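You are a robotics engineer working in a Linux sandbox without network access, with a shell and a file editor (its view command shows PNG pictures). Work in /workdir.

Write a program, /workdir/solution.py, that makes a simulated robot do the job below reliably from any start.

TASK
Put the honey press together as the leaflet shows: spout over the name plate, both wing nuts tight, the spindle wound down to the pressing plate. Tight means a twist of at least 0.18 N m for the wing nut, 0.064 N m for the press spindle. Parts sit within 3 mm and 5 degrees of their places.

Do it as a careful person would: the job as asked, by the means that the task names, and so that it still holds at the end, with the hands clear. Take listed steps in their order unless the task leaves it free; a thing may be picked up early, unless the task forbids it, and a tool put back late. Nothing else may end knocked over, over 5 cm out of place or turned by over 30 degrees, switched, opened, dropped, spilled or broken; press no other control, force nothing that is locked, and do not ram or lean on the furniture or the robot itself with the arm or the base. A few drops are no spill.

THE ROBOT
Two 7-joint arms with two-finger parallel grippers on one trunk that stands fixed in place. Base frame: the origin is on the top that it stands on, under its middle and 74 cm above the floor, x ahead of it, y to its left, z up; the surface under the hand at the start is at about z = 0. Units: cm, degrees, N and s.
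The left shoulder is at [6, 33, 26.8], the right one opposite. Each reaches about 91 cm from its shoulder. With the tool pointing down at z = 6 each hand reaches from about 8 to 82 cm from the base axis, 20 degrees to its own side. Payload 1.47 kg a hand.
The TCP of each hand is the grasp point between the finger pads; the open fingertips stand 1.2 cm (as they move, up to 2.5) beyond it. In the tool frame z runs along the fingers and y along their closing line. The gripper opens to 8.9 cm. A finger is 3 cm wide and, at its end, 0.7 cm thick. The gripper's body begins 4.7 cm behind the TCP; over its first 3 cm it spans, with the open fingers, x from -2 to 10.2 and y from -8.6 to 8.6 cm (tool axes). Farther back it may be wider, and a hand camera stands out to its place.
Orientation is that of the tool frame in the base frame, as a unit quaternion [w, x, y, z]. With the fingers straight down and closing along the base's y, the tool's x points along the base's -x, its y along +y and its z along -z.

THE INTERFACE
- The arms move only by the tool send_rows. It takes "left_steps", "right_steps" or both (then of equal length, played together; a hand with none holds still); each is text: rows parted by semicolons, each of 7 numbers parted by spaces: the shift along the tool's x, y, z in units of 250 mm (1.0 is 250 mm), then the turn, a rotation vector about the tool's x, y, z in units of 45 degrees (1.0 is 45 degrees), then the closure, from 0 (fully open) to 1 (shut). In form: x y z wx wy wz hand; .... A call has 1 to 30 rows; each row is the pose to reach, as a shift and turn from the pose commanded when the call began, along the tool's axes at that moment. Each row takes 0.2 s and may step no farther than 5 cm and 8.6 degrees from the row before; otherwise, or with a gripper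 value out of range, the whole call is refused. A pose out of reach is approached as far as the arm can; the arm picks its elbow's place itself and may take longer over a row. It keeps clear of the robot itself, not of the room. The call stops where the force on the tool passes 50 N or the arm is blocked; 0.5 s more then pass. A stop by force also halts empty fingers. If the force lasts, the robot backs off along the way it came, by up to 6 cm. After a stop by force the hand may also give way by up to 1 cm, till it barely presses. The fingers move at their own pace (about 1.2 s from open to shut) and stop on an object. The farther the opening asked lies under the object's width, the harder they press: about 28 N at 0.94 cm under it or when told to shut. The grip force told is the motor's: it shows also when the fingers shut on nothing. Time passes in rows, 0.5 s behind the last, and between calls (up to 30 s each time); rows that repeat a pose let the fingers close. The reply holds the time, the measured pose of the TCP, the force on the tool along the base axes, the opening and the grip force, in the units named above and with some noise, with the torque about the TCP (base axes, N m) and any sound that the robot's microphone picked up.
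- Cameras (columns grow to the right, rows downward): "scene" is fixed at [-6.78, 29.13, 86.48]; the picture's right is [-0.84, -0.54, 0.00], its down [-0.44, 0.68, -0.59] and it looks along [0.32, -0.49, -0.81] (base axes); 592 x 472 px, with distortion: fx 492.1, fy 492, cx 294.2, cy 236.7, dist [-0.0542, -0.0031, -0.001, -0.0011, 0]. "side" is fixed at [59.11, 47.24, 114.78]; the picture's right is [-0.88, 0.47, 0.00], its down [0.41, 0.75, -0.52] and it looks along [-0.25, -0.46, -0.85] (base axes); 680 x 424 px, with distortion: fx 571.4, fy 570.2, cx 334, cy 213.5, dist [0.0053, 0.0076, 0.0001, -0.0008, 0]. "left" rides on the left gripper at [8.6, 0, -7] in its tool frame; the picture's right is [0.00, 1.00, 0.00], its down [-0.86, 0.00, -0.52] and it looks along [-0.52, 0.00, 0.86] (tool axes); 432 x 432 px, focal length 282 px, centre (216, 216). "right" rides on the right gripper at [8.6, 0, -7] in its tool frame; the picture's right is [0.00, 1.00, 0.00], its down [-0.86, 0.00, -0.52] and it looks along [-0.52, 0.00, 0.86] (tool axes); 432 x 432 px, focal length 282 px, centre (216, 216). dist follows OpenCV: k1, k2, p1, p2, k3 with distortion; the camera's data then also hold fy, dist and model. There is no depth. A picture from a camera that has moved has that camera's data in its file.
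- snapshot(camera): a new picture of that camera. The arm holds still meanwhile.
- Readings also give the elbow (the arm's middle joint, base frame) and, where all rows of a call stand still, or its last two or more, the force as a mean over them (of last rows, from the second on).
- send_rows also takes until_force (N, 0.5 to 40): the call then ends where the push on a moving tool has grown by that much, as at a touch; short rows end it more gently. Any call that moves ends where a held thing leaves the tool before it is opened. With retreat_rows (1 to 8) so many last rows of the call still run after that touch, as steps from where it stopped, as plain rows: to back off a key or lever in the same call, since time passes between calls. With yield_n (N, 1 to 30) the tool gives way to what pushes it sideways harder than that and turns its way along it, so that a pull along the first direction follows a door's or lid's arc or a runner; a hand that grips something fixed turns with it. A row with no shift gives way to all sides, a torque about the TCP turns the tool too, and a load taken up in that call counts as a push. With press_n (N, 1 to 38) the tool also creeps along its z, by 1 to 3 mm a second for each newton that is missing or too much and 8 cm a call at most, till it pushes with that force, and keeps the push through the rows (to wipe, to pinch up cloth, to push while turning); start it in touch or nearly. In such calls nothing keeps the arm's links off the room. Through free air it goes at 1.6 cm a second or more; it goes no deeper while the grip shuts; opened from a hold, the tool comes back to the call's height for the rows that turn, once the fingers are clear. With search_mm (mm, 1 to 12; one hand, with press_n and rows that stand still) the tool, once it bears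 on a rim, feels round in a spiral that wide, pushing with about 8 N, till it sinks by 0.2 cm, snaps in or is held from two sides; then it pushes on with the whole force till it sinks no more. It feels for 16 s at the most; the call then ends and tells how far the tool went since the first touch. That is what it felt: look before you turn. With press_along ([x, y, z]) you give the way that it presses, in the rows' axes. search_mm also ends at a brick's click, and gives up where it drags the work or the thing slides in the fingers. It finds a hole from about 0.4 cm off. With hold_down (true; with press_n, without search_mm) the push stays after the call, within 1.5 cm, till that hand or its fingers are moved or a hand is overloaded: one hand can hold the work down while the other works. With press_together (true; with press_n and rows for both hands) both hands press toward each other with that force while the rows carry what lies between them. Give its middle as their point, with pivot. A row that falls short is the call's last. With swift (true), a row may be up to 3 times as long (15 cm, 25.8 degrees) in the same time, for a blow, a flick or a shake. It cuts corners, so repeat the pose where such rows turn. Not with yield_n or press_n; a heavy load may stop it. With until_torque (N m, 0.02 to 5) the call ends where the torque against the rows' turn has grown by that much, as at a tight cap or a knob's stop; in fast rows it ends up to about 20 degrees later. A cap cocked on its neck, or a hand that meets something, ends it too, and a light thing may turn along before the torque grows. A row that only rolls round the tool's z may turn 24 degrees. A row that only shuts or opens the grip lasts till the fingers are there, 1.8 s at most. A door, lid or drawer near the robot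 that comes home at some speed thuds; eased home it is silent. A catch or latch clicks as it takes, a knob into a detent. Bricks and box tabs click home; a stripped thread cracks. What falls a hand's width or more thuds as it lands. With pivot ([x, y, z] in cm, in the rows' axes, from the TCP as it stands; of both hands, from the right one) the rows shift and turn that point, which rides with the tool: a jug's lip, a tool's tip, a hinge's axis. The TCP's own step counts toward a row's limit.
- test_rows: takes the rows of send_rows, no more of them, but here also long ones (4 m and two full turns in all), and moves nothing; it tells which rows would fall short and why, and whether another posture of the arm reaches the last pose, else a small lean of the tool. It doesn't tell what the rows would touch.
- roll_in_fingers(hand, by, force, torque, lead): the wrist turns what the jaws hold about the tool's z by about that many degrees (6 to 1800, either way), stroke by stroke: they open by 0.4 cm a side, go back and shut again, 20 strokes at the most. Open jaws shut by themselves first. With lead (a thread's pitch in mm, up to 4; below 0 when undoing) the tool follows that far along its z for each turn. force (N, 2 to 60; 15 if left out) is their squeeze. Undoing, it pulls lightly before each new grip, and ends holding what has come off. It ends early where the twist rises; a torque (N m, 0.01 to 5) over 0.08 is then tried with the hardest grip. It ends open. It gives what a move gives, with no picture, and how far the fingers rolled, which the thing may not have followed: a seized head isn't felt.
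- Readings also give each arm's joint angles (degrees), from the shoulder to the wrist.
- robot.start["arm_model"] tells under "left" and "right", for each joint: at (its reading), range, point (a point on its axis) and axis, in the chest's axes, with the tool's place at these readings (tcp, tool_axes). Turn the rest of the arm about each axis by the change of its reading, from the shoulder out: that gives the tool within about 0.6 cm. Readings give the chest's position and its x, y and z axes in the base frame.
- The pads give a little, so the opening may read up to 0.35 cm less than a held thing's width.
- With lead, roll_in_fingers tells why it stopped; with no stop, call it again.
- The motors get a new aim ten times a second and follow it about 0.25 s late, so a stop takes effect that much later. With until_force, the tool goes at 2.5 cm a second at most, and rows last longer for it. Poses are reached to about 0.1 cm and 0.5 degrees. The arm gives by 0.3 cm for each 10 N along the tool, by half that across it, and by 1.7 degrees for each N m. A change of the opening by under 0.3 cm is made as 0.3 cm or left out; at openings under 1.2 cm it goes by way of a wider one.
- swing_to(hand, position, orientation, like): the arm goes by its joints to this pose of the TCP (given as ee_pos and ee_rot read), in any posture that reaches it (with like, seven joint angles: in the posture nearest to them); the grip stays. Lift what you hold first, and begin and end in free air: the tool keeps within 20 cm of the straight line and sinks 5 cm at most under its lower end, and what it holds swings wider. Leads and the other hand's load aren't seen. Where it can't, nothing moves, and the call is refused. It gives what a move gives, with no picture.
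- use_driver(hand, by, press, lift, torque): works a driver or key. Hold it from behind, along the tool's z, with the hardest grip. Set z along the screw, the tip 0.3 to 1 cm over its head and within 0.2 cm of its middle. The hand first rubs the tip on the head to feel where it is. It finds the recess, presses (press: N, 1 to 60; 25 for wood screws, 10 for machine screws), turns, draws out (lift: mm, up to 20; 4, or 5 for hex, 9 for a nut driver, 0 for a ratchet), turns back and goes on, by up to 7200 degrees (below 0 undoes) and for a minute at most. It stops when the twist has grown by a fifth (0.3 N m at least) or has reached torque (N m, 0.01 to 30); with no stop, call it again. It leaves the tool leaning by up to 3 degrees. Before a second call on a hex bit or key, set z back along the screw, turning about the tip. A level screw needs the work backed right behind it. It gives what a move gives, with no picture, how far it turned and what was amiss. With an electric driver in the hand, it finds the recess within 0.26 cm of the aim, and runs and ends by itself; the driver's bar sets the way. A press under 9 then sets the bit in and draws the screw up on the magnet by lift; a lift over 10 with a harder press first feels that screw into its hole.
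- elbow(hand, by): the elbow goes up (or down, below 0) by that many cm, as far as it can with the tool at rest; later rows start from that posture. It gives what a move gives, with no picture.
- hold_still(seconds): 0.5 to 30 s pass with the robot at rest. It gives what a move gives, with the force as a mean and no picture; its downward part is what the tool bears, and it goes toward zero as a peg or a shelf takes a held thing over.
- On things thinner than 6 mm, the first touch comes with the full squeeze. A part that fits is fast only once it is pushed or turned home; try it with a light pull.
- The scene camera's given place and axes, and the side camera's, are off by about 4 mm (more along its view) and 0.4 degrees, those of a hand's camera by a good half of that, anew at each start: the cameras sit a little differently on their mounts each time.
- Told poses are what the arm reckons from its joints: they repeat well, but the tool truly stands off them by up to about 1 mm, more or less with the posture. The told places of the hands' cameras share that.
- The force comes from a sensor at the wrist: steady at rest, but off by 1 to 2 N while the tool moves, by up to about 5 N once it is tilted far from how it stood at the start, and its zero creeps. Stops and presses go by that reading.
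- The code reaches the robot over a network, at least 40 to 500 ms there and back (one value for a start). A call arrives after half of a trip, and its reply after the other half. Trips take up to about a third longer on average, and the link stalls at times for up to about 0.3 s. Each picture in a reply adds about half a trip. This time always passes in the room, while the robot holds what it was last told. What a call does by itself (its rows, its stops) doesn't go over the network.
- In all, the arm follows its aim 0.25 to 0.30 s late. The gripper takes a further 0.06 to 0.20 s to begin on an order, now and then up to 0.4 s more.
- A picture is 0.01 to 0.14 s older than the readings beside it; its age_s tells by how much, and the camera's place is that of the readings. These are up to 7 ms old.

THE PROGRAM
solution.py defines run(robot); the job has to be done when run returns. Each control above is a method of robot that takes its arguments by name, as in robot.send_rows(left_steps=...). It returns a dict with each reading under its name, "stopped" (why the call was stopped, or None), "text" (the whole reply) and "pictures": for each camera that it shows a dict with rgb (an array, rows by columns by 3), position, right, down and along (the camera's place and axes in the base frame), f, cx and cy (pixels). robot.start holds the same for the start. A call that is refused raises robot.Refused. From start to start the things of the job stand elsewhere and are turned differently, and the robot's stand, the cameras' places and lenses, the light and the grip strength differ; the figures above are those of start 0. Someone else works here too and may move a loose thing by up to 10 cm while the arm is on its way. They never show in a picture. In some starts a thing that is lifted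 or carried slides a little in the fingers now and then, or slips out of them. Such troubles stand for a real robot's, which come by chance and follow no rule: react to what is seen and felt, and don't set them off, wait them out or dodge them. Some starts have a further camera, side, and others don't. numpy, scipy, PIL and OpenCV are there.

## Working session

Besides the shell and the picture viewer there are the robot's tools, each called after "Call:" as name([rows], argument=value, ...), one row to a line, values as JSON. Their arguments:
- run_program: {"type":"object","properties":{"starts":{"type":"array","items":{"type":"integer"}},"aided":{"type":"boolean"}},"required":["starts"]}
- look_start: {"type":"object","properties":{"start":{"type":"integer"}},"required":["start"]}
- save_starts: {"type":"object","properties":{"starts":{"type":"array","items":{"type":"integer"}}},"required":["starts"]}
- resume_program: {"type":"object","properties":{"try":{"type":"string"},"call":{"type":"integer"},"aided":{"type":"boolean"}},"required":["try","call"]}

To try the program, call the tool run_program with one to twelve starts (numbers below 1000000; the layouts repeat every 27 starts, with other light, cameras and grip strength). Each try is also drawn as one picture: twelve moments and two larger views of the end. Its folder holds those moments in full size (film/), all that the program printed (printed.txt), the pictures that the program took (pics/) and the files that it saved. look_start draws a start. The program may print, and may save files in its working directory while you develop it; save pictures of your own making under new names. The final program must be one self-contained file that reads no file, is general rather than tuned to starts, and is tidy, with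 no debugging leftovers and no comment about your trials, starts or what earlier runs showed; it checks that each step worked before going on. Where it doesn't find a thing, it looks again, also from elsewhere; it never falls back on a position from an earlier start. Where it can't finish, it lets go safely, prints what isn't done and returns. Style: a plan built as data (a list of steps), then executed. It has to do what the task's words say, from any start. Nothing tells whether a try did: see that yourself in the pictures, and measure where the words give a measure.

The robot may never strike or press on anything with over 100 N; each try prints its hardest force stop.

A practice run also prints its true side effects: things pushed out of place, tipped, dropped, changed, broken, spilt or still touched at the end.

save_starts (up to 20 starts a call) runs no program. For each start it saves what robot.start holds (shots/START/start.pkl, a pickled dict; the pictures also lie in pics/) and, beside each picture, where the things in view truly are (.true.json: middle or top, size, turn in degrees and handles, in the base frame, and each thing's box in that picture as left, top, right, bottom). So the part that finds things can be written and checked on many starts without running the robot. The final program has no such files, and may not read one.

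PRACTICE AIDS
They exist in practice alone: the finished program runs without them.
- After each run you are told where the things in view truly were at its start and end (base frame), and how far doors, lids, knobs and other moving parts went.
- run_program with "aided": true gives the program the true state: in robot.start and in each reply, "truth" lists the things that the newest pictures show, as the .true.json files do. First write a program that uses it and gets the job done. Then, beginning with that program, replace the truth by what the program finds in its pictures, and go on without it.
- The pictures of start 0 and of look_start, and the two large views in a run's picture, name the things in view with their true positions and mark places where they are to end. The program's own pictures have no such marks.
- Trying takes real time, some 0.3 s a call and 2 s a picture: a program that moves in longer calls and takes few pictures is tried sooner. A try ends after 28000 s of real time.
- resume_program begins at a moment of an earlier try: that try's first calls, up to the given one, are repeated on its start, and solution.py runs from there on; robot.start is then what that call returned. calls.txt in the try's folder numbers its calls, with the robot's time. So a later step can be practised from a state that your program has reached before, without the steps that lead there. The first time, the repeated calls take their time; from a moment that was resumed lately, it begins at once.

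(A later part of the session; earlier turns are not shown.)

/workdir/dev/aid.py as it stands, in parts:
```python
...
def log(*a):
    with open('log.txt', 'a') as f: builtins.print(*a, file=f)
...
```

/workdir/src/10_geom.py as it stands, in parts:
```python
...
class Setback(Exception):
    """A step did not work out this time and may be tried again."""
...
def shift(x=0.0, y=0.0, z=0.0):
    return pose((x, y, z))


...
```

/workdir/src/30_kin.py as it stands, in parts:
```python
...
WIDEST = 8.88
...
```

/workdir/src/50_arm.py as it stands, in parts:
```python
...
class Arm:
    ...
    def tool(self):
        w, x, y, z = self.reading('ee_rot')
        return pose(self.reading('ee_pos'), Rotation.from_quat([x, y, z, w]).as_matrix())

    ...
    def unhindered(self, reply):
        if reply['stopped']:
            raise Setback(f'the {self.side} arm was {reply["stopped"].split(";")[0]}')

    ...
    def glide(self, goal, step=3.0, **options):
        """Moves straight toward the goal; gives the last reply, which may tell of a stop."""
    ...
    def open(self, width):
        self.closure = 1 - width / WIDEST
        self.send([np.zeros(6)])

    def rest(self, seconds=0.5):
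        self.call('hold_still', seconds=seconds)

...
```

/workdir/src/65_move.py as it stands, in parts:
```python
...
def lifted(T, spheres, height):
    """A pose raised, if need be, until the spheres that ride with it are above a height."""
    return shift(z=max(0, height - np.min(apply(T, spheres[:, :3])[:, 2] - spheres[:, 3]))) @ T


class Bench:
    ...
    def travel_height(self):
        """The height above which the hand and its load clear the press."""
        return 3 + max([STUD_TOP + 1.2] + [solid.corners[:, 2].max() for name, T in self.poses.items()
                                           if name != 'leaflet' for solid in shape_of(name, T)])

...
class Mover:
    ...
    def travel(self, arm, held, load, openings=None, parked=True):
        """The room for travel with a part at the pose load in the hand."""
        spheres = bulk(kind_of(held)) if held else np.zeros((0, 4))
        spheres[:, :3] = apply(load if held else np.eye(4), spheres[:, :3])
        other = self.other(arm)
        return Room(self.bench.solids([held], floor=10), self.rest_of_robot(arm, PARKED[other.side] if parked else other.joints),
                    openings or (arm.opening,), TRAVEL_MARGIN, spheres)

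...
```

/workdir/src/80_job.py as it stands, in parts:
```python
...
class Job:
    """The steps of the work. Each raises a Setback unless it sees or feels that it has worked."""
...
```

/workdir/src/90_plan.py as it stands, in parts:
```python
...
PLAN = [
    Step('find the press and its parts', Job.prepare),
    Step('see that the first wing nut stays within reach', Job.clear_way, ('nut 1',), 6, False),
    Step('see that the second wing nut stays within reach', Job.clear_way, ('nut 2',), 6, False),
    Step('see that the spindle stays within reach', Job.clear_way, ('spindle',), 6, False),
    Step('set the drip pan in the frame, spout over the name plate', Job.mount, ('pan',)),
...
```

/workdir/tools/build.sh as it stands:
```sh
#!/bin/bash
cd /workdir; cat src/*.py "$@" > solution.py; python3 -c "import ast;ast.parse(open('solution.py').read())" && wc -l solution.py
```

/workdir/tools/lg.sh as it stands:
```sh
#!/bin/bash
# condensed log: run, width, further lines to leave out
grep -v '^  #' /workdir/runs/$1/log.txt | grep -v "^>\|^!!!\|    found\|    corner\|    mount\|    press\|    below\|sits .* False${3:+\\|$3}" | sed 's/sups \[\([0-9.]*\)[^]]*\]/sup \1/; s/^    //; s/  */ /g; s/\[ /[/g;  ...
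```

Call:
resume_program(try="039_start340", call=1521, aided=true)

```text
start 340: the program ran to its end; ended at 3520 s after 300 calls; force stops 0; side effects: none; picture: runs/040_start340/film.png
truly, at the start (base frame, cm): drip pan middle [18.3, 12.1, 1.5], turned -78.0 degrees; comb basket middle [26.2, -28.7, 4.0], turned -38.0 degrees; pressing plate middle [40.2, -30.7, 2.4], turned -153.0 degrees; cross bar middle [42.9, 11.0, 1.2], turned -95.0 degrees; wing nut middle [46.3, -4.5, 0.9], turned -97.0 degrees; wing nut middle [49.0, 6.7, 0.9], turned -82.0 degrees; press spindle middle [44.1, -16.4, 2.0], turned -167.0 degrees; honey press frame middle [33.0, -10.5, 8.0], turned -90.0 degrees; honey press leaflet middle [61.9, -10.5, 13.3], turned -90.0 degrees; spindle rest middle [46.2, -13.5, 2.0], turned -90.0 degrees; feed lid middle [41.5, 39.0, 5.0], turned 90.0 degrees; cone strainer middle [27.0, 39.5, 4.0], turned -90.0 degrees
truly, at the end (base frame, cm): drip pan middle [31.5, -10.5, 3.3], turned -90.0 degrees; comb basket middle [33.0, -10.4, 6.2], turned -69.0 degrees; pressing plate middle [33.0, -10.5, 9.8], turned -33.0 degrees; cross bar middle [33.1, -10.5, 14.7], turned -90.0 degrees; wing nut middle [33.0, -18.3, 16.1], turned 151.0 degrees; wing nut middle [33.0, -2.7, 16.1], turned -65.0 degrees; press spindle middle [33.1, -10.5, 16.9], turned 123.0 degrees; honey press frame middle [33.0, -10.5, 8.0], turned -90.0 degrees; spindle rest middle [46.2, -13.5, 2.0], turned -90.0 degrees; honey press leaflet middle [61.9, -10.5, 13.3], turned -90.0 degrees; feed lid middle [41.5, 39.0, 5.0], turned 90.0 degrees
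The honey press is assembled.
calls 300 cpu 17
```

```bash
cd /workdir; tools/lg.sh 040_start340 170 | head -30; cat > dev/drop.py <<'E'

# ---- development: lets parts fall during the lift, to try the recovery
_put_on = Job.put_on
DROPS = {}
def put_on(self, arm):
    name = arm.held
    rng = DROPS.setdefault('rng', np.random.default_rng(int(abs(self.poses['leaflet'][0, 3]) * 1e5) % 100000))
    chances = {'spindle': (1, 0.6), 'nut 1': (0.8,), 'nut 2': (0.8,), 'plate': (0.9,)}.get(name, (0.7,))
    k = DROPS[name] = DROPS.get(name, -1) + 1
    if k < len(chances) and rng.random() < chances[k]:
        up = lifted(arm.tool, self.mover.travel(arm, arm.held, arm.load).hand, self.bench.travel_height())
        h = rng.uniform(0.25, 1) * (up[2, 3] - arm.tool[2, 3])
        arm.unhindered(arm.glide(shift(z=h) @ arm.tool, step=2))
        log('DROP', name, 'from %.0f' % h)
        arm.held = None
        arm.open(min(WIDEST, arm.opening + 1.0))
        arm.rest(1.0)
        raise Setback('dropped')
    return _put_on(self, arm)
Job.put_on = put_on
PLAN[:] = [step for step in PLAN if step.action.__name__ != 'g' or not step.title.startswith(('tighten', 'wind'))]
PLAN[:] = [replace(step, attempts=min(step.attempts, 6)) for step in PLAN if not step.title.startswith(('tighten', 'wind', 'look the'))]
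E
sed -i "/step.action.__name__/d" dev/drop.py; tools/build.sh dev/aid.py dev/trace.py dev/drop.py
```

```text
inspected spindle [35.79 -42.15 0.36] h-59.8 l73.8 r20 sup 0.45 n267 err[8.23 3.44 -0.15] dh9.2
errand spindle 10 seat none
errand spindle 10 spot none
errand spindle 936 spot right tilt 35 w7.9 q [-39. -52. 44. 155. -2. 67. 89.] lift 2 to [39.7 -33.17 0.38] h-89.8 l73.8 r20
errand spindle 10 seat right tilt 0 w4.7 q [-41. -54. 32. 150. 25. 80. -19.]
refit spindle [35.7 -42.19 0.36] h-60.1 l73.7 r20 sup 0.46 n80 d[-0.01 -0.02 0.09 -0.2 -0.27 -0.06] err[8.15 3.4 -0.15] dh8.9
refit spindle [35.75 -42.12 0.32] h-59.8 l73.8 r20 sup 0.47 n134 d[-0.05 -0. -0.08 0.28 0.43 -0.26] err[8.2 3.48 -0.19] dh9.2
inspected spindle [37.43 -29.96 0.42] h-20.8 l74.8 r43 sup 0.43 n210 err[3.24 -0.76 0.01] dh-28.8
errand spindle 10 seat right tilt 0 w4.7 q [-37. -46. 24. 151. 18. 73. -80.]
refit spindle [37.44 -29.93 0.42] h-21.5 l75.4 r43 sup 0.54 n105 d[0. 0.01 -0.03 0.21 -0.56 0.03] err[3.26 -0.73 0.01] dh-29.5
refit spindle [37.41 -30.06 0.37] h-20.9 l74.9 r44 sup 0.39 n170 d[-0.02 -0.09 0.1 -0.3 0.36 0.26] err[3.23 -0.86 -0.04] dh-28.9
in hand spindle [37.42 -30.06 20.29] h-17.3 l71.1 r43 sup 0.36 n188 d [0.3 0.38 0.16 2.78 -2.45 -0.32] err[3.24 -0.76 -0.52] dh-25.3
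in hand spindle [33.13 -10.56 20.36] h120.6 l0.8 sup 0.36 n188 d [0.39 0.39 0.18 2.95 -3.2 -0.81] err[0.39 0.21 -0.15] dh-28.4
in hand spindle [32.95 -10.48 16.41] h119.7 l1.0 sup 0.37 n189 d [0.32 0.33 0.15 2.37 -2.57 -0.58] err[0.36 0.36 -0.21] dh-29.3
in hand spindle [33.06 -10.52 16.09] h119.0 l0.6 sup 0.35 n192 d [0.3 0.29 0.47 1.89 -2.16 0.42] err[0.14 0.12 -0.11] dh-30.0
in hand spindle [33.12 -10.49 16.45] h120.0 l0.0 sup 0.36 n195 d [0.31 0.29 0.47 1.82 -2.25 0.31] err[0.2 0.05 -0.06] dh-30.0
inspected spindle [33.07 -10.46 15.21] h75.2 l0.3 sup 0.47 n124 err[-0.03 0.04 -0.09] dh-30.8
sits spindle True
refit spindle [33.11 -10.46 15.21] h75.0 l0.2 sup 0.40 n189 d[0.06 -0.12 -0.03 0.18 -0.08 -0.16] err[0.01 0.04 -0.09] dh-31.0
inspected spindle [33.11 -10.45 12.25] h-87.1 l0.3 sup 0.48 n94 err[0.01 0.05 -0.05] dh-30.1
sits spindle True
2322 solution.py
```

Call:
run_program(starts=[351,352,353,354,355,356,357,358,359,360,362,365], aided=true)

```text
start 351: the program ran to its end; ended at 2017 s after 1200 calls; force stops 0; side effects: hp pan was dropped, not set down; hp spindle was dropped, not set down; hp bar was dropped, not set down; hp basket was dropped, not set down; picture: runs/041_start351/film.png
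truly, at the start (base frame, cm): drip pan middle [20.1, 10.4, 1.5], turned 114.0 degrees; comb basket middle [26.6, -36.8, 4.0], turned 175.0 degrees; pressing plate middle [38.5, -33.1, 2.4], turned -133.0 degrees; cross bar middle [44.2, 7.6, 1.2], turned 81.0 degrees; wing nut middle [36.3, 8.3, 0.9], turned -5.0 degrees; wing nut middle [38.0, -23.3, 0.9], turned -21.0 degrees; press spindle middle [18.7, -15.6, 1.7], turned 1.0 degrees; honey press frame middle [33.0, -10.5, 8.0], turned -90.0 degrees; honey press leaflet middle [61.2, -9.3, 13.3], turned -89.0 degrees; spindle rest middle [46.2, -13.5, 2.0], turned -90.0 degrees
truly, at the end (base frame, cm): drip pan middle [31.5, -10.4, 3.3], turned -89.0 degrees; comb basket middle [33.1, -10.4, 6.2], turned 144.0 degrees; pressing plate middle [33.2, -10.5, 9.8], turned -71.0 degrees; cross bar middle [33.0, -10.5, 14.7], turned 90.0 degrees; wing nut middle [33.0, -2.7, 16.9], turned 41.0 degrees; wing nut middle [33.0, -18.3, 16.9], turned -45.0 degrees; press spindle middle [33.0, -10.5, 19.9], turned 106.0 degrees; honey press frame middle [33.0, -10.5, 8.0], turned -90.0 degrees; spindle rest middle [46.2, -13.5, 2.0], turned -90.0 degrees; honey press leaflet middle [61.2, -9.3, 13.3], turned -89.0 degrees; feed lid middle [41.5, 39.0, 5.0], turned 90.0 degrees
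set the drip pan in the frame, spout over the name plate: dropped
stand the basket in the pan: dropped
lay the pressing plate in the basket: dropped
put the cross bar on the posts: dropped
start the second wing nut: dropped
start the spindle in the bar: dropped
start the spindle in the bar: dropped
The honey press is assembled.
calls 1200 cpu 215

start 352: the program ran to its end; ended at 2477 s after 1552 calls; force stops 0; side effects: hp pan was dropped, not set down; hp basket was dropped, not set down; hp plate was dropped, not set down; hp spindle was dropped, not set down; picture: runs/041_start352/film.png
truly, at the start (base frame, cm): drip pan middle [29.4, 21.9, 1.5], turned -161.0 degrees; comb basket middle [17.5, -26.3, 4.0], turned 115.0 degrees; pressing plate middle [36.5, -39.2, 2.4], turned -166.0 degrees; cross bar middle [44.4, 10.2, 1.2], turned -88.0 degrees; wing nut middle [31.7, 8.8, 0.9], turned 45.0 degrees; wing nut middle [44.2, -28.7, 1.9], turned 172.0 degrees; press spindle middle [44.9, -23.8, 5.4], turned 82.0 degrees; honey press leaflet middle [60.8, 0.0, 13.3], turned -90.0 degrees; spindle rest middle [44.9, -23.8, 2.0], turned -98.0 degrees; honey press frame middle [33.0, -10.5, 8.0], turned -90.0 degrees; feed lid middle [41.5, 39.0, 5.0], turned 90.0 degrees; cone strainer middle [27.0, 39.5, 4.0], turned -90.0 degrees
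truly, at the end (base frame, cm): drip pan middle [31.5, -10.6, 3.3], turned -89.0 degrees; comb basket middle [33.0, -10.5, 6.2], turned -162.0 degrees; pressing plate middle [33.1, -10.5, 9.8], turned -69.0 degrees; cross bar middle [32.9, -10.4, 14.7], turned -90.0 degrees; wing nut middle [33.0, -2.7, 16.9], turned 43.0 degrees; wing nut middle [33.0, -18.3, 16.9], turned -165.0 degrees; press spindle middle [32.9, -10.4, 19.9], turned 136.0 degrees; honey press frame middle [33.0, -10.5, 8.0], turned -90.0 degrees; spindle rest middle [46.4, -23.5, 2.0], turned -88.0 degrees; honey press leaflet middle [60.8, 0.0, 13.3], turned -90.0 degrees; feed lid middle [41.5, 39.0, 5.0], turned 90.0 degrees
set the drip pan in the frame, spout over the name plate: dropped
stand the basket in the pan: the right arm was stopped in row 1 (right hand): the held thing left the tool
stand the basket in the pan: dropped
stand the basket in the pan: the right arm was stopped in row 11 (right hand): the held thing left the tool
stand the basket in the pan: the right arm was stopped in row 11 (right hand): the held thing left the tool
lay the pressing plate in the basket: dropped
put the cross bar on the posts: the right arm was stopped in row 6 (right hand): the held thing left the tool
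put the cross bar on the posts: the right arm was stopped in row 5 (right hand): the held thing left the tool
start the first wing nut: dropped
start the first wing nut: the nut is no longer where it was
start the first wing nut: the nut is no longer where it was
start the spindle in the bar: dropped
start the spindle in the bar: the right arm was stopped in row 7 (right hand): the held thing left the tool
start the spindle in the bar: the spindle is no longer where it was
start the spindle in the bar: the spindle is no longer where it was
The honey press is assembled.
calls 1552 cpu 209

start 353: the program ran to its end; ended at 2452 s after 1559 calls; force stops 0; side effects: none; picture: runs/041_start353/film.png
truly, at the start (base frame, cm): drip pan middle [19.6, 10.3, 1.5], turned 168.0 degrees; comb basket middle [14.4, -20.7, 4.0], turned 2.0 degrees; pressing plate middle [28.7, -32.6, 2.4], turned 28.0 degrees; cross bar middle [37.0, 13.9, 1.2], turned 85.0 degrees; wing nut middle [46.3, -31.4, 0.9], turned -131.0 degrees; wing nut middle [38.5, -29.0, 0.9], turned 145.0 degrees; press spindle middle [46.1, -5.5, 2.0], turned -145.0 degrees; honey press leaflet middle [61.9, -10.5, 13.3], turned -90.0 degrees; spindle rest middle [46.2, -13.5, 2.0], turned -90.0 degrees; honey press frame middle [33.0, -10.5, 8.0], turned -90.0 degrees
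truly, at the end (base frame, cm): drip pan middle [31.5, -10.6, 3.3], turned -87.0 degrees; comb basket middle [33.0, -10.4, 6.2], turned -55.0 degrees; pressing plate middle [33.0, -10.4, 9.8], turned 77.0 degrees; cross bar middle [33.0, -10.6, 14.7], turned 90.0 degrees; wing nut middle [33.0, -2.7, 16.9], turned -110.0 degrees; wing nut middle [33.0, -18.3, 16.9], turned 76.0 degrees; press spindle middle [33.0, -10.6, 19.9], turned -143.0 degrees; honey press frame middle [33.0, -10.5, 8.0], turned -90.0 degrees; spindle rest middle [46.2, -13.5, 2.0], turned -90.0 degrees; honey press leaflet middle [61.9, -10.5, 13.3], turned -90.0 degrees; feed lid middle [41.5, 39.0, 5.0], turned 90.0 degrees
see that the first wing nut stays within reach: the nut is no longer where it was
see that the first wing nut stays within reach: the right arm was stopped in row 6 (right hand): the held thing left the tool
stand the basket in the pan: the right arm was stopped in row 7 (right hand): the held thing left the tool
lay the pressing plate in the basket: dropped
lay the pressing plate in the basket: the right arm was stopped in row 5 (right hand): the held thing left the tool
put the cross bar on the posts: dropped
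start the first wing nut: dropped
start the first wing nut: the right arm was stopped in row 1 (right hand): the held thing left the tool
start the first wing nut: the right arm was stopped in row 12 (right hand): the held thing left the tool
start the first wing nut: the right arm was stopped in row 7 (right hand): the held thing left the tool
start the second wing nut: dropped
start the spindle in the bar: dropped
start the spindle in the bar: the right arm was stopped in row 8 (right hand): the held thing left the tool
The honey press is assembled.
calls 1559 cpu 357

start 354: the program ran to its end; ended at 2072 s after 1216 calls; force stops 0; side effects: none; picture: runs/041_start354/film.png
truly, at the start (base frame, cm): drip pan middle [15.7, 8.6, 1.5], turned 112.0 degrees; comb basket middle [15.4, -20.8, 4.0], turned -151.0 degrees; pressing plate middle [46.6, -38.2, 2.4], turned 160.0 degrees; cross bar middle [46.0, 7.2, 1.2], turned -82.0 degrees; wing nut middle [37.9, -28.9, 0.9], turned 147.0 degrees; wing nut middle [35.1, -40.8, 0.9], turned 107.0 degrees; press spindle middle [44.8, -12.9, 5.4], turned 89.0 degrees; honey press leaflet middle [61.9, -10.5, 13.3], turned -90.0 degrees; spindle rest middle [44.8, -12.9, 2.0], turned -91.0 degrees; honey press frame middle [33.0, -10.5, 8.0], turned -90.0 degrees
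truly, at the end (base frame, cm): drip pan middle [31.5, -10.5, 3.3], turned -91.0 degrees; comb basket middle [33.1, -10.5, 6.2], turned 125.0 degrees; pressing plate middle [33.0, -10.5, 9.8], turned -111.0 degrees; cross bar middle [32.9, -10.5, 14.7], turned 90.0 degrees; wing nut middle [33.0, -18.3, 16.9], turned 76.0 degrees; wing nut middle [33.0, -2.7, 16.9], turned 101.0 degrees; press spindle middle [32.9, -10.5, 19.9], turned 45.0 degrees; honey press frame middle [33.0, -10.5, 8.0], turned -90.0 degrees; spindle rest middle [44.6, -12.9, 2.0], turned -91.0 degrees; honey press leaflet middle [62.0, -10.5, 13.3], turned -90.0 degrees; feed lid middle [41.5, 39.0, 5.0], turned 90.0 degrees
set the drip pan in the frame, spout over the name plate: dropped
stand the basket in the pan: the right arm was stopped in row 5 (right hand): the held thing left the tool
lay the pressing plate in the basket: the right arm was stopped in row 5 (right hand): the held thing left the tool
put the cross bar on the posts: dropped
start the first wing nut: dropped
start the second wing nut: dropped
start the spindle in the bar: dropped
start the spindle in the bar: dropped
The honey press is assembled.
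calls 1216 cpu 164

start 355: the program ran to its end; ended at 2444 s after 1414 calls; force stops 0; side effects: none; picture: runs/041_start355/film.png
truly, at the start (base frame, cm): drip pan middle [24.6, 16.6, 1.5], turned -138.0 degrees; comb basket middle [28.7, -29.9, 4.0], turned -37.0 degrees; pressing plate middle [41.3, -36.4, 2.4], turned 161.0 degrees; cross bar middle [45.3, 11.9, 1.2], turned 81.0 degrees; wing nut middle [19.2, -11.2, 0.9], turned 67.0 degrees; wing nut middle [44.9, -27.6, 0.9], turned -41.0 degrees; press spindle middle [49.9, -9.6, 1.6], turned 4.0 degrees; honey press leaflet middle [61.9, -10.5, 13.3], turned -90.0 degrees; spindle rest middle [44.8, -14.6, 2.0], turned -89.0 degrees; honey press frame middle [33.0, -10.5, 8.0], turned -90.0 degrees
truly, at the end (base frame, cm): drip pan middle [31.4, -10.5, 3.3], turned -91.0 degrees; comb basket middle [33.0, -10.5, 6.2], turned 25.0 degrees; pressing plate middle [33.0, -10.4, 9.8], turned -114.0 degrees; cross bar middle [33.0, -10.5, 14.7], turned 90.0 degrees; wing nut middle [33.0, -2.7, 16.9], turned -75.0 degrees; wing nut middle [33.0, -18.3, 16.9], turned -73.0 degrees; press spindle middle [33.0, -10.5, 19.9], turned 119.0 degrees; honey press frame middle [33.0, -10.5, 8.0], turned -90.0 degrees; feed lid middle [41.5, 39.0, 5.0], turned 90.0 degrees; spindle rest middle [44.8, -14.6, 2.0], turned -89.0 degrees
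set the drip pan in the frame, spout over the name plate: dropped
stand the basket in the pan: dropped
lay the pressing plate in the basket: dropped
put the cross bar on the posts: dropped
start the first wing nut: dropped
start the second wing nut: dropped
start the spindle in the bar: dropped
start the spindle in the bar: dropped
start the spindle in the bar: the spindle is no longer where it was
start the spindle in the bar: the spindle does not go into its place
start the spindle in the bar: the left arm was stopped in row 3 (left hand): the held thing left the tool
start the spindle in the bar: the spindle is no longer where it was
Not done: start the spindle in the bar
calls 1414 cpu 187

start 356: the program ran to its end; ended at 1575 s after 1011 calls; force stops 0; side effects: hp bar was dropped, not set down; hp spindle was dropped, not set down; picture: runs/041_start356/film.png
truly, at the start (base frame, cm): drip pan middle [31.6, 18.0, 1.5], turned -89.0 degrees; comb basket middle [26.6, -29.6, 4.0], turned -146.0 degrees; pressing plate middle [42.5, -31.1, 2.4], turned 71.0 degrees; cross bar middle [47.5, 11.6, 1.2], turned -86.0 degrees; wing nut middle [45.8, -4.3, 1.9], turned -167.0 degrees; wing nut middle [45.9, -12.4, 1.7], turned -17.0 degrees; press spindle middle [24.4, 2.9, 1.7], turned -102.0 degrees; honey press frame middle [33.0, -10.5, 8.0], turned -90.0 degrees; spindle rest middle [46.9, -9.1, 2.0], turned -77.0 degrees; feed lid middle [41.5, 39.0, 5.0], turned 90.0 degrees; honey press leaflet middle [61.9, -10.5, 13.3], turned -90.0 degrees; cone strainer middle [27.0, 39.5, 4.0], turned -90.0 degrees; juicer auger middle [45.5, 52.0, 4.1], turned -90.0 degrees
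truly, at the end (base frame, cm): drip pan middle [31.5, -10.6, 3.3], turned -88.0 degrees; comb basket middle [32.9, -10.5, 6.2], turned -116.0 degrees; pressing plate middle [32.9, -10.5, 9.8], turned 130.0 degrees; cross bar middle [32.9, -10.4, 14.7], turned -90.0 degrees; wing nut middle [33.0, -18.3, 16.9], turned 137.0 degrees; wing nut middle [33.0, -2.7, 16.9], turned -139.0 degrees; press spindle middle [32.9, -10.4, 19.9], turned -13.0 degrees; honey press frame middle [33.0, -10.5, 8.0], turned -90.0 degrees; spindle rest middle [46.9, -9.2, 2.0], turned -77.0 degrees; honey press leaflet middle [61.9, -10.5, 13.3], turned -90.0 degrees; feed lid middle [41.5, 39.0, 5.0], turned 90.0 degrees
lay the pressing plate in the basket: dropped
put the cross bar on the posts: dropped
start the second wing nut: dropped
start the spindle in the bar: dropped
start the spindle in the bar: dropped
The honey press is assembled.
calls 1011 cpu 177

start 357: the program ran to its end; ended at 1656 s after 1096 calls; force stops 0; side effects: hp basket was dropped, not set down; hp spindle was dropped, not set down; picture: runs/041_start357/film.png
truly, at the start (base frame, cm): drip pan middle [18.6, 15.1, 1.5], turned -142.0 degrees; comb basket middle [26.8, -39.9, 4.0], turned 32.0 degrees; pressing plate middle [44.8, -27.1, 2.4], turned -78.0 degrees; cross bar middle [46.2, 12.5, 1.2], turned 94.0 degrees; wing nut middle [23.1, -9.9, 0.9], turned 87.0 degrees; wing nut middle [57.7, -35.9, 0.9], turned 125.0 degrees; press spindle middle [33.0, -28.2, 1.7], turned -47.0 degrees; honey press leaflet middle [61.1, -2.9, 13.3], turned -89.0 degrees; spindle rest middle [46.2, -13.5, 2.0], turned -90.0 degrees; honey press frame middle [33.0, -10.5, 8.0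], turned -90.0 degrees; feed lid middle [41.5, 39.0, 5.0], turned 90.0 degrees
truly, at the end (base frame, cm): drip pan middle [31.6, -10.6, 3.3], turned -88.0 degrees; comb basket middle [33.1, -10.4, 6.2], turned 94.0 degrees; pressing plate middle [33.1, -10.4, 9.8], turned 10.0 degrees; cross bar middle [33.0, -10.4, 14.7], turned 90.0 degrees; wing nut middle [33.0, -18.3, 16.9], turned 15.0 degrees; wing nut middle [33.0, -2.7, 16.9], turned 79.0 degrees; press spindle middle [33.0, -10.4, 19.9], turned 40.0 degrees; honey press frame middle [33.0, -10.5, 8.0], turned -90.0 degrees; spindle rest middle [46.2, -13.5, 2.0], turned -90.0 degrees; honey press leaflet middle [61.1, -2.9, 13.3], turned -89.0 degrees; feed lid middle [41.5, 39.0, 5.0], turned 90.0 degrees
see that the first wing nut stays within reach: the nut is no longer where it was
set the drip pan in the frame, spout over the name plate: the right arm was stopped in row 5 (right hand): the held thing left the tool
stand the basket in the pan: dropped
lay the pressing plate in the basket: dropped
start the first wing nut: the right arm was stopped in row 6 (right hand): the held thing left the tool
start the spindle in the bar: dropped
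start the spindle in the bar: dropped
The honey press is assembled.
calls 1096 cpu 162

start 358: the program ran to its end; ended at 2213 s after 1341 calls; force stops 0; side effects: hp plate was dropped, not set down; hp basket was dropped, not set down; picture: runs/041_start358/film.png
truly, at the start (base frame, cm): drip pan middle [15.4, 2.8, 1.5], turned 68.0 degrees; comb basket middle [16.7, -22.8, 4.0], turned -115.0 degrees; pressing plate middle [37.3, -41.3, 2.4], turned 35.0 degrees; cross bar middle [35.9, 11.4, 1.2], turned -80.0 degrees; wing nut middle [33.8, -31.1, 0.9], turned 3.0 degrees; wing nut middle [47.3, -19.2, 1.9], turned 178.0 degrees; press spindle middle [44.7, -9.8, 2.0], turned 147.0 degrees; spindle rest middle [47.4, -14.2, 2.0], turned -92.0 degrees; honey press leaflet middle [61.5, -17.2, 13.3], turned -90.0 degrees; honey press frame middle [33.0, -15.5, 8.0], turned -90.0 degrees; feed lid middle [41.5, 34.0, 5.0], turned 90.0 degrees
truly, at the end (base frame, cm): drip pan middle [31.4, -15.4, 3.3], turned -90.0 degrees; comb basket middle [33.0, -15.5, 6.2], turned 3.0 degrees; pressing plate middle [33.1, -15.4, 9.8], turned 70.0 degrees; cross bar middle [33.1, -15.6, 14.7], turned -90.0 degrees; wing nut middle [33.0, -7.7, 16.9], turned -110.0 degrees; wing nut middle [33.0, -23.3, 16.9], turned 105.0 degrees; press spindle middle [33.1, -15.6, 19.9], turned 107.0 degrees; honey press frame middle [33.0, -15.5, 8.0], turned -90.0 degrees; spindle rest middle [47.4, -14.2, 2.0], turned -92.0 degrees; honey press leaflet middle [61.5, -17.2, 13.3], turned -90.0 degrees; feed lid middle [41.5, 34.0, 5.0], turned 90.0 degrees
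set the drip pan in the frame, spout over the name plate: dropped
stand the basket in the pan: dropped
lay the pressing plate in the basket: dropped
put the cross bar on the posts: dropped
start the first wing nut: dropped
start the second wing nut: the nut is no longer where it was
start the second wing nut: dropped
start the spindle in the bar: dropped
start the spindle in the bar: dropped
start the spindle in the bar: the frame is no longer where it was
The honey press is assembled.
calls 1341 cpu 172

start 359: the program ran to its end; ended at 1625 s after 1034 calls; force stops 0; side effects: hp spindle was dropped, not set down; hp plate was dropped, not set down; picture: runs/041_start359/film.png
truly, at the start (base frame, cm): drip pan middle [33.1, 16.3, 1.5], turned 69.0 degrees; comb basket middle [38.4, -33.1, 4.0], turned 75.0 degrees; pressing plate middle [16.6, -8.8, 2.4], turned -125.0 degrees; cross bar middle [20.1, 4.1, 1.2], turned 175.0 degrees; wing nut middle [45.6, 2.4, 0.9], turned 177.0 degrees; wing nut middle [24.5, -33.4, 0.9], turned 35.0 degrees; press spindle middle [45.0, -20.3, 2.1], turned -97.0 degrees; honey press frame middle [33.0, -10.5, 8.0], turned -90.0 degrees; spindle rest middle [45.0, -12.9, 2.0], turned -94.0 degrees; honey press leaflet middle [61.4, -10.2, 13.3], turned -91.0 degrees; feed lid middle [41.5, 39.0, 5.0], turned 90.0 degrees; cone strainer middle [27.0, 39.5, 4.0], turned -90.0 degrees
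truly, at the end (base frame, cm): drip pan middle [31.5, -10.6, 3.3], turned -91.0 degrees; comb basket middle [33.0, -10.5, 6.2], turned -163.0 degrees; pressing plate middle [33.1, -10.4, 9.8], turned -153.0 degrees; cross bar middle [33.0, -10.4, 14.7], turned 90.0 degrees; wing nut middle [33.0, -2.7, 16.9], turned 105.0 degrees; wing nut middle [33.0, -18.3, 16.9], turned -15.0 degrees; press spindle middle [33.0, -10.4, 19.9], turned -71.0 degrees; honey press frame middle [33.0, -10.5, 8.0], turned -90.0 degrees; spindle rest middle [45.3, -12.9, 2.0], turned -93.0 degrees; honey press leaflet middle [61.4, -10.2, 13.3], turned -91.0 degrees; feed lid middle [41.5, 39.0, 5.0], turned 90.0 degrees
set the drip pan in the frame, spout over the name plate: dropped
lay the pressing plate in the basket: the plate is no longer where it was
lay the pressing plate in the basket: dropped
put the cross bar on the posts: dropped
start the first wing nut: dropped
start the second wing nut: dropped
start the spindle in the bar: dropped
The honey press is assembled.
calls 1034 cpu 116

start 360: the program ran to its end; ended at 3233 s after 1465 calls; force stops 0; side effects: hp bar was dropped, not set down; hp plate was dropped, not set down; picture: runs/041_start360/film.png
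truly, at the start (base frame, cm): drip pan middle [18.7, 5.2, 1.5], turned -112.0 degrees; comb basket middle [24.6, -34.5, 4.0], turned 127.0 degrees; pressing plate middle [42.8, -41.2, 2.4], turned -128.0 degrees; cross bar middle [44.4, 11.3, 1.2], turned -98.0 degrees; wing nut middle [45.9, -32.2, 0.9], turned 157.0 degrees; wing nut middle [21.7, -17.3, 0.9], turned 116.0 degrees; press spindle middle [48.0, -15.9, 2.0], turned 13.0 degrees; honey press leaflet middle [61.9, -15.5, 13.3], turned -90.0 degrees; spindle rest middle [46.2, -18.5, 2.0], turned -90.0 degrees; honey press frame middle [33.0, -15.5, 8.0], turned -90.0 degrees
truly, at the end (base frame, cm): drip pan middle [31.5, -15.5, 3.3], turned -90.0 degrees; comb basket middle [33.0, -15.6, 6.2], turned 130.0 degrees; pressing plate middle [33.1, -15.5, 9.8], turned -38.0 degrees; cross bar middle [33.0, -15.5, 14.7], turned -90.0 degrees; wing nut middle [42.1, -37.8, 0.9], turned -155.0 degrees; wing nut middle [26.6, 18.6, 1.1], turned -118.0 degrees; press spindle middle [48.0, -15.9, 2.1], turned 13.0 degrees; spindle rest middle [46.2, -18.5, 2.0], turned -90.0 degrees; honey press frame middle [33.0, -15.5, 8.0], turned -90.0 degrees; honey press leaflet middle [61.9, -15.5, 13.3], turned -90.0 degrees; feed lid middle [41.5, 34.0, 5.0], turned 90.0 degrees
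see that the second wing nut stays within reach: the nut is no longer where it was
stand the basket in the pan: dropped
lay the pressing plate in the basket: dropped
put the cross bar on the posts: dropped
start the first wing nut: the right arm was stopped in row 8 (right hand): the held thing left the tool
start the first wing nut: dropped
start the first wing nut: there is no way to get the nut to its place
start the first wing nut: there is no way to get the nut to its place
start the first wing nut: there is no way to get the nut to its place
start the first wing nut: the right arm was stopped in row 1 (right hand): the held thing left the tool
Not done: start the first wing nut; start the second wing nut; start the spindle in the bar
calls 1465 cpu 1632

start 362: the program ran to its end; ended at 2232 s after 1493 calls; force stops 0; side effects: hp pan was dropped, not set down; hp spindle was dropped, not set down; hp basket was dropped, not set down; picture: runs/041_start362/film.png
truly, at the start (base frame, cm): drip pan middle [24.8, 11.0, 1.5], turned -85.0 degrees; comb basket middle [18.7, -23.0, 4.0], turned 168.0 degrees; pressing plate middle [44.8, -27.6, 2.4], turned -81.0 degrees; cross bar middle [43.3, 11.7, 1.2], turned -92.0 degrees; wing nut middle [20.8, -5.2, 0.9], turned -67.0 degrees; wing nut middle [33.1, -39.5, 0.9], turned -116.0 degrees; press spindle middle [45.5, -11.3, 5.4], turned 92.0 degrees; honey press leaflet middle [61.1, -9.2, 13.3], turned -90.0 degrees; spindle rest middle [45.5, -11.3, 2.0], turned -88.0 degrees; honey press frame middle [33.0, -10.5, 8.0], turned -90.0 degrees; feed lid middle [41.5, 39.0, 5.0], turned 90.0 degrees; cone strainer middle [27.0, 39.5, 4.0], turned -90.0 degrees
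truly, at the end (base frame, cm): drip pan middle [31.6, -10.5, 3.3], turned -87.0 degrees; comb basket middle [33.1, -10.5, 6.2], turned 76.0 degrees; pressing plate middle [33.0, -10.5, 9.8], turned -81.0 degrees; cross bar middle [33.1, -10.4, 14.7], turned -90.0 degrees; wing nut middle [33.0, -2.7, 16.9], turned 135.0 degrees; wing nut middle [33.0, -18.3, 16.9], turned -75.0 degrees; press spindle middle [33.1, -10.4, 19.9], turned -80.0 degrees; honey press frame middle [33.0, -10.5, 8.0], turned -90.0 degrees; spindle rest middle [45.5, -11.3, 2.0], turned -88.0 degrees; honey press leaflet middle [61.1, -9.2, 13.3], turned -90.0 degrees; feed lid middle [41.5, 39.0, 5.0], turned 90.0 degrees
set the drip pan in the frame, spout over the name plate: dropped
set the drip pan in the frame, spout over the name plate: the right arm was stopped in row 2 (right hand): the held thing left the tool
set the drip pan in the frame, spout over the name plate: the right arm was stopped in row 5 (right hand): the held thing left the tool
stand the basket in the pan: dropped
lay the pressing plate in the basket: the right arm was stopped in row 3 (right hand): the held thing left the tool
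lay the pressing plate in the basket: the right arm was stopped in row 5 (right hand): the held thing left the tool
start the first wing nut: dropped
start the second wing nut: dropped
start the second wing nut: the nut is not in sight
start the second wing nut: the right arm was stopped in row 5 (right hand): the held thing left the tool
start the spindle in the bar: dropped
start the spindle in the bar: dropped
The honey press is assembled.
calls 1493 cpu 203

start 365: the program ran to its end; ended at 1926 s after 968 calls; force stops 0; side effects: none; picture: runs/041_start365/film.png
truly, at the start (base frame, cm): drip pan middle [22.7, 5.3, 1.5], turned 31.0 degrees; comb basket middle [12.6, -19.2, 4.0], turned -40.0 degrees; pressing plate middle [35.8, -47.9, 2.4], turned 18.0 degrees; cross bar middle [39.8, -2.1, 1.2], turned -97.0 degrees; wing nut middle [41.6, -18.6, 0.9], turned -77.0 degrees; wing nut middle [40.6, -38.2, 0.9], turned -46.0 degrees; press spindle middle [42.3, -26.6, 5.4], turned 93.0 degrees; honey press leaflet middle [56.9, -25.5, 13.3], turned -90.0 degrees; spindle rest middle [42.3, -26.6, 2.0], turned -87.0 degrees; feed lid middle [36.5, 24.0, 5.0], turned 90.0 degrees; honey press frame middle [28.0, -25.5, 8.0], turned -90.0 degrees; juicer auger middle [40.5, 37.0, 4.1], turned -90.0 degrees
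truly, at the end (base frame, cm): drip pan middle [26.5, -25.4, 3.3], turned -92.0 degrees; comb basket middle [28.0, -25.6, 6.2], turned -74.0 degrees; pressing plate middle [28.0, -25.6, 9.8], turned 49.0 degrees; cross bar middle [28.0, -25.5, 14.7], turned -90.0 degrees; wing nut middle [45.1, 7.2, 0.8], turned -101.0 degrees; wing nut middle [40.6, -38.2, 0.9], turned -46.0 degrees; press spindle middle [42.3, -26.6, 5.4], turned 93.0 degrees; feed lid middle [36.5, 24.0, 5.0], turned 90.0 degrees; juicer auger middle [40.5, 37.0, 4.1], turned -90.0 degrees; honey press leaflet middle [56.9, -25.5, 13.3], turned -90.0 degrees; spindle rest middle [42.3, -26.6, 2.0], turned -87.0 degrees; honey press frame middle [28.0, -25.5, 8.0], turned -90.0 degrees; juicer leaflet middle [56.9, 49.5, 13.3], turned -90.0 degrees
lay the pressing plate in the basket: dropped
put the cross bar on the posts: the bar is no longer where it was
start the first wing nut: dropped
start the first wing nut: the nut is no longer where it was
start the first wing nut: the nut is no longer where it was
start the first wing nut: the nut is no longer where it was
start the first wing nut: the nut is no longer where it was
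start the first wing nut: there is no way to get the nut to its place
Not done: start the first wing nut; start the second wing nut; start the spindle in the bar
calls 968 cpu 359
```

```bash
cd /workdir; cp bak/final4.py solution.py; tools/lg.sh 041_start365 165 | awk '/DROP nut 1/{p=1} p' | uniq | head -60
```

```text
DROP nut 1 from 13
!! run_errand: dropped
!! sits: the nut is no longer where it was
inspected nut 1 [44.9 8.54 0.57] h27.3 l18.4 sup 0.35 n165 err[-0.21 1.41 -0.87] dh13.3
errand nut 1 16 seat right tilt 18 w1.8 q [-29. 52. 94. 110. -56. 62. -128.]
refit nut 1 [44.83 8.56 0.57] h26.9 l18.4 sup 0.27 n64 d[-0.06 0.06 0. -0.08 0. -0.49] err[-0.29 1.43 -0.86] dh12.9
!! run_errand: the nut is no longer where it was
inspected nut 1 [44.93 8.54 0.56] h27.1 l16.9 sup 0.34 n164 err[-0.19 1.41 -0.87] dh13.1
errand nut 1 16 seat right tilt 11 w1.8 q [44. 16. -2. 96. 12. 67. 8.]
refit nut 1 [44.9 8.55 0.56] h27.3 l16.9 sup 0.29 n59 d[-0.02 0.03 0. -0.02 -0.01 0.24] err[-0.22 1.43 -0.87] dh13.3
!! run_errand: the nut is no longer where it was
!! sits: the nut is no longer where it was
inspected nut 1 [44.67 8.85 1.45] h14.5 l124.3 r-0 sup 0.57 n167 err[-0.45 1.72 0.02] dh0.5
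errand nut 1 3 spot none
errand nut 1 3 spot right tilt 0 w4.0 q [45. 18. 1. 94. -0. 69. 122.] lift 2 to [45.13 8.64 1.41] h-15.5 l124.3 r-0
errand nut 1 3 spot none
errand nut 1 3 spot right tilt 0 w4.0 q [45. 18. 1. 94. -0. 69. 122.] lift 2 to [35.72 2.64 1.41] h14.5 l124.3 r-0
errand nut 1 3 spot none
errand nut 1 3 spot right tilt 0 w4.0 q [45. 18. 1. 94. -0. 69. 122.] lift 2 to [29.72 8.64 1.41] h14.5 l124.3 r-0
errand nut 1 3 spot none
errand nut 1 3 spot right tilt 10 w4.0 q [41. 15. 2. 99. 9. 62. 115.] lift 2 to [50.72 17.64 1.41] h14.5 l124.3 r-0
errand nut 1 3 spot none
errand nut 1 3 spot right tilt 0 w4.0 q [45. 18. 1. 94. -0. 69. 122.] lift 2 to [29.16 -3.9 1.41] h74.5 l124.3 r-0
errand nut 1 3 spot none
errand nut 1 128 spot right tilt 15 w4.0 q [51. 25. -1. 83. -12. 82. 129.] lift 2 to [44.37 8.45 1.41] h44.5 l124.3 r-0
errand nut 1 3 spot none
errand nut 1 128 spot right tilt 15 w4.0 q [51. 25. -1. 83. -12. 82. 129.] lift 2 to [35.72 2.64 1.41] h14.5 l124.3 r-0
errand nut 1 3 spot none
errand nut 1 128 spot right tilt 15 w3.9 q [42. 11. 1. 106. 13. 53. 127.] lift 2 to [50.72 17.64 1.41] h14.5 l124.3 r-0
errand nut 1 3 spot none
errand nut 1 128 spot right tilt 15 w4.0 q [51. 25. -1. 83. -12. 82. 129.] lift 2 to [29.72 8.64 1.41] h14.5 l124.3 r-0
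errand nut 1 3 spot none
errand nut 1 128 spot right tilt 15 w3.9 q [42. 11. 1. 106. 13. 53. 127.] lift 2 to [29.16 -3.9 1.41] h74.5 l124.3 r-0
errand nut 1 3 spot none
errand nut 1 101 spot right tilt 15 w2.1 q [44. 28. 11. 78. -17. 85. 43.] lift 2 to [44.37 8.45 1.41] h44.5 l124.3 r-0
errand nut 1 3 spot none
errand nut 1 101 spot right tilt 15 w2.1 q [44. 28. 11. 78. -17. 85. 43.] lift 2 to [35.72 2.64 1.41] h14.5 l124.3 r-0
errand nut 1 3 spot none
errand nut 1 101 spot right tilt 15 w2.1 q [44. 28. 11. 78. -17. 85. 43.] lift 2 to [29.72 8.64 1.41] h14.5 l124.3 r-0
errand nut 1 3 spot none
errand nut 1 101 spot right tilt 15 w2.1 q [44. 28. 11. 78. -17. 85. 43.] lift 2 to [50.16 16.7 1.41] h104.5 l124.3 r-0
errand nut 1 3 spot none
errand nut 1 101 spot right tilt 15 w2.1 q [44. 28. 11. 78. -17. 85. 43.] lift 2 to [30.67 -3.92 1.41] h-75.5 l124.3 r-0
errand nut 1 3 spot none
errand nut 1 72 spot right tilt 30 w1.2 q [25. 9. 12. 110. 33. 53. 5.] lift 2 to [44.37 8.45 1.41] h44.5 l124.3 r-0
errand nut 1 3 spot none
errand nut 1 72 spot right tilt 30 w1.2 q [25. 9. 12. 110. 33. 53. 5.] lift 2 to [50.72 17.64 1.41] h14.5 l124.3 r-0
errand nut 1 3 spot none
errand nut 1 72 spot right tilt 33 w1.3 q [21. 20. 14. 94. 30. 74. 6.] lift 2 to [35.72 2.64 1.41] h14.5 l124.3 r-0
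errand nut 1 3 spot none
errand nut 1 72 spot right tilt 33 w1.3 q [21. 20. 14. 94. 30. 74. 6.] lift 2 to [29.72 8.64 1.41] h14.5 l124.3 r-0
errand nut 1 3 spot none
errand nut 1 72 spot right tilt 30 w1.2 q [25. 9. 12. 110. 33. 53. 5.] lift 2 to [29.16 -3.9 1.41] h74.5 l124.3 r-0
errand nut 1 3 spot none
refit nut 1 [44.68 8.84 1.41] h14.8 l124.3 r-0 sup 0.58 n56 d[0.01 -0.02 0.03 -0. 0.38 -0.04] err[-0.44 1.71 -0.02] dh0.8
refit nut 1 [44.68 8.86 1.41] h14.5 l124.3 r-0 sup 0.63 n87 d[0.01 -0.01 -0.01 0.07 -0.38 0.05] err[-0.44 1.73 -0.02] dh0.5
inspected nut 1 [45.11 8.75 1.47] h-13.9 l124.8 r-1 sup 0.59 n159 err[0.43 1.72 0.04] dh0.1
errand nut 1 3 spot none
errand nut 1 3 spot right tilt 1 w4.0 q [50. 17. -5. 95. 2. 68. 149.] lift 2 to [44.66 8.54 1.42] h16.1 l124.8 r-1
errand nut 1 3 spot none
```

```bash
cd /workdir; tools/lg.sh 041_start360 165 | awk '/DROP nut 1/{p=1} p' | uniq -c | cut -c5- | head -70
```

```text
  1 DROP nut 1 from 17
  1 !! run_errand: dropped
  1 inspected nut 1 [47.01 -25.96 1.55] h-27.2 l128.1 r-0 sup 0.53 n171 err[0.7 1.5 0.05] dh-0.2
  3 errand nut 1 3 spot none
  1 errand nut 1 235 spot right tilt 0 w3.9 q [-9. -13. 16. 129. 4. 63. 107.] lift 2 to [40.92 -35.14 1.47] h-27.2 l128.1 r-0
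  2 errand nut 1 3 spot none
  1 errand nut 1 235 spot right tilt 0 w3.9 q [-9. -13. 16. 129. 4. 63. 107.] lift 2 to [47.32 -41.77 1.47] h-87.2 l128.1 r-0
  2 errand nut 1 3 spot none
  1 errand nut 1 235 spot right tilt 0 w3.9 q [-76. -44. 67. 126. 41. 78. 76.] lift 6 to [27.92 -35.46 1.47] h62.8 l128.1 r-0
  2 errand nut 1 3 spot none
  1 errand nut 1 235 spot right tilt 0 w3.9 q [-9. -13. 16. 129. 4. 63. 107.] lift 12 to [40.18 6.82 1.47] h32.8 l128.1 r-0
  2 errand nut 1 3 spot none
  1 errand nut 1 235 spot right tilt 0 w3.9 q [-9. -13. 16. 129. 4. 63. 107.] lift 2 to [40.18 -35.18 1.47] h32.8 l128.1 r-0
  2 errand nut 1 3 spot none
  1 errand nut 1 146 spot right tilt 15 w2.0 q [3. -13. -2. 131. 16. 64. -9.] lift 2 to [40.92 -35.14 1.47] h-27.2 l128.1 r-0
  2 errand nut 1 3 spot none
  1 errand nut 1 146 spot right tilt 15 w2.0 q [3. -13. -2. 131. 16. 64. -9.] lift 2 to [28.55 -35.06 1.47] h2.8 l128.1 r-0
  2 errand nut 1 3 spot none
  1 errand nut 1 146 spot right tilt 15 w2.0 q [-79. -39. 64. 127. 49. 84. -36.] lift 2 to [45.92 -41.46 1.47] h62.8 l128.1 r-0
  2 errand nut 1 3 spot none
  1 errand nut 1 146 spot right tilt 15 w2.0 q [3. -13. -2. 131. 16. 64. -9.] lift 12 to [40.18 6.82 1.47] h32.8 l128.1 r-0
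  2 errand nut 1 3 spot none
  1 errand nut 1 146 spot right tilt 15 w2.0 q [3. -13. -2. 131. 16. 64. -9.] lift 2 to [40.18 -35.18 1.47] h32.8 l128.1 r-0
  2 errand nut 1 3 spot none
  1 errand nut 1 68 spot right tilt 30 w1.3 q [7. -22. -11. 142. 31. 51. 6.] lift 2 to [39.92 -35.46 1.47] h62.8 l128.1 r-0
  2 errand nut 1 3 spot none
  1 errand nut 1 68 spot right tilt 30 w1.3 q [-18. -22. 12. 141. 40. 56. -1.] lift 2 to [27.92 -35.46 1.47] h62.8 l128.1 r-0
  2 errand nut 1 3 spot none
  1 errand nut 1 68 spot right tilt 30 w1.3 q [-98. -72. 58. 136. 82. 113. -27.] lift 2 to [47.24 -42.14 1.47] h-117.2 l128.1 r-0
  2 errand nut 1 3 spot none
  1 errand nut 1 68 spot right tilt 30 w1.3 q [7. -22. -11. 142. 31. 51. 6.] lift 12 to [40.18 6.82 1.47] h32.8 l128.1 r-0
  2 errand nut 1 3 spot none
  1 errand nut 1 68 spot right tilt 30 w1.3 q [-43. -26. 33. 140. 49. 63. -8.] lift 2 to [41.2 -35.4 1.47] h-57.2 l128.1 r-0
  2 errand nut 1 3 spot none
  1 refit nut 1 [46.98 -25.94 1.53] h-26.7 l128.1 r0 sup 0.51 n53 d[-0.04 -0.01 0. -0. 0.63 -0.06] err[0.67 1.52 0.04] dh0.3
  1 refit nut 1 [47. -26.02 1.63] h-26.9 l128.1 r-0 sup 0.58 n83 d[0.06 0.11 -0.01 0.01 -0.48 -0.2] err[0.69 1.45 0.14] dh0.1
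  1 inspected nut 1 [40.9 -35.07 1.51] h-27.2 l126.3 r0 sup 0.54 n166 err[0.81 1.63 0.08] dh-0.2
  2 errand nut 1 3 spot none
  1 errand nut 1 3 spot right tilt 10 w4.0 q [-76. -48. 52. 140. 47. 81. 70.] lift 2 to [40.42 -35.18 1.43] h2.8 l126.3 r0
  2 errand nut 1 3 spot none
  1 errand nut 1 3 spot right tilt 10 w4.0 q [-72. -45. 50. 140. 44. 78. 73.] lift 2 to [27.79 -35.59 1.43] h62.8 l126.3 r0
  2 errand nut 1 3 spot none
  1 errand nut 1 3 spot right tilt 10 w4.0 q [-76. -48. 52. 140. 47. 81. 70.] lift 2 to [46.42 -29.18 1.43] h2.8 l126.3 r0
  2 errand nut 1 3 spot none
  1 errand nut 1 3 spot right tilt 10 w4.0 q [-76. -48. 52. 140. 47. 81. 70.] lift 2 to [41.1 -35.52 1.43] h-57.2 l126.3 r0
  2 errand nut 1 3 spot none
  1 errand nut 1 3 spot right tilt 10 w4.0 q [-42. -30. 27. 142. 26. 65. 89.] lift 2 to [32.1 -41.52 1.43] h-57.2 l126.3 r0
  2 errand nut 1 3 spot none
  1 errand nut 1 214 spot right tilt 0 w4.0 q [-19. -25. 12. 140. 6. 64. -74.] lift 2 to [40.42 -35.18 1.43] h2.8 l126.3 r0
  2 errand nut 1 3 spot none
  1 errand nut 1 214 spot right tilt 0 w4.0 q [-19. -25. 12. 140. 6. 64. -74.] lift 2 to [32.1 -41.52 1.43] h-57.2 l126.3 r0
  2 errand nut 1 3 spot none
  1 errand nut 1 214 spot right tilt 0 w4.0 q [-19. -25. 12. 140. 6. 64. -74.] lift 2 to [46.42 -29.18 1.43] h2.8 l126.3 r0
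  2 errand nut 1 3 spot none
  1 errand nut 1 214 spot right tilt 15 w3.9 q [-76. -42. 50. 138. 45. 83. -124.] lift 2 to [49.88 -45.57 1.43] h-147.2 l126.3 r0
  2 errand nut 1 3 spot none
  1 errand nut 1 214 spot right tilt 0 w4.0 q [-80. -54. 57. 137. 43. 83. -108.] lift 2 to [41.1 -35.52 1.43] h-57.2 l126.3 r0
  2 errand nut 1 3 spot none
  1 errand nut 1 127 spot right tilt 21 w2.1 q [-33. -8. 32. 121. -2. 86. 27.] lift 2 to [40.42 -35.18 1.43] h2.8 l126.3 r0
  2 errand nut 1 3 spot none
  1 errand nut 1 127 spot right tilt 21 w2.1 q [-33. -8. 32. 121. -2. 86. 27.] lift 2 to [28.81 -35.26 1.43] h-27.2 l126.3 r0
  2 errand nut 1 3 spot none
  1 errand nut 1 127 spot right tilt 15 w2.1 q [-39. -23. 39. 133. 1. 71. 23.] lift 2 to [46.42 -29.18 1.43] h2.8 l126.3 r0
  2 errand nut 1 3 spot none
  1 errand nut 1 127 spot right tilt 15 w2.1 q [-16. -19. 18. 133. -8. 72. 31.] lift 2 to [41.1 -35.52 1.43] h-57.2 l126.3 r0
  2 errand nut 1 3 spot none
  1 errand nut 1 127 spot right tilt 21 w2.1 q [-20. -8. 20. 121. -4. 86. 29.] lift 20 to [16.81 -20.26 1.43] h-27.2 l126.3 r0
  2 errand nut 1 3 spot none
  1 errand nut 1 66 spot right tilt 33 w1.3 q [-30. -41. 9. 157. 44. 53. -16.] lift 2 to [46.42 -29.18 1.43] h2.8 l126.3 r0
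  2 errand nut 1 3 spot none
```

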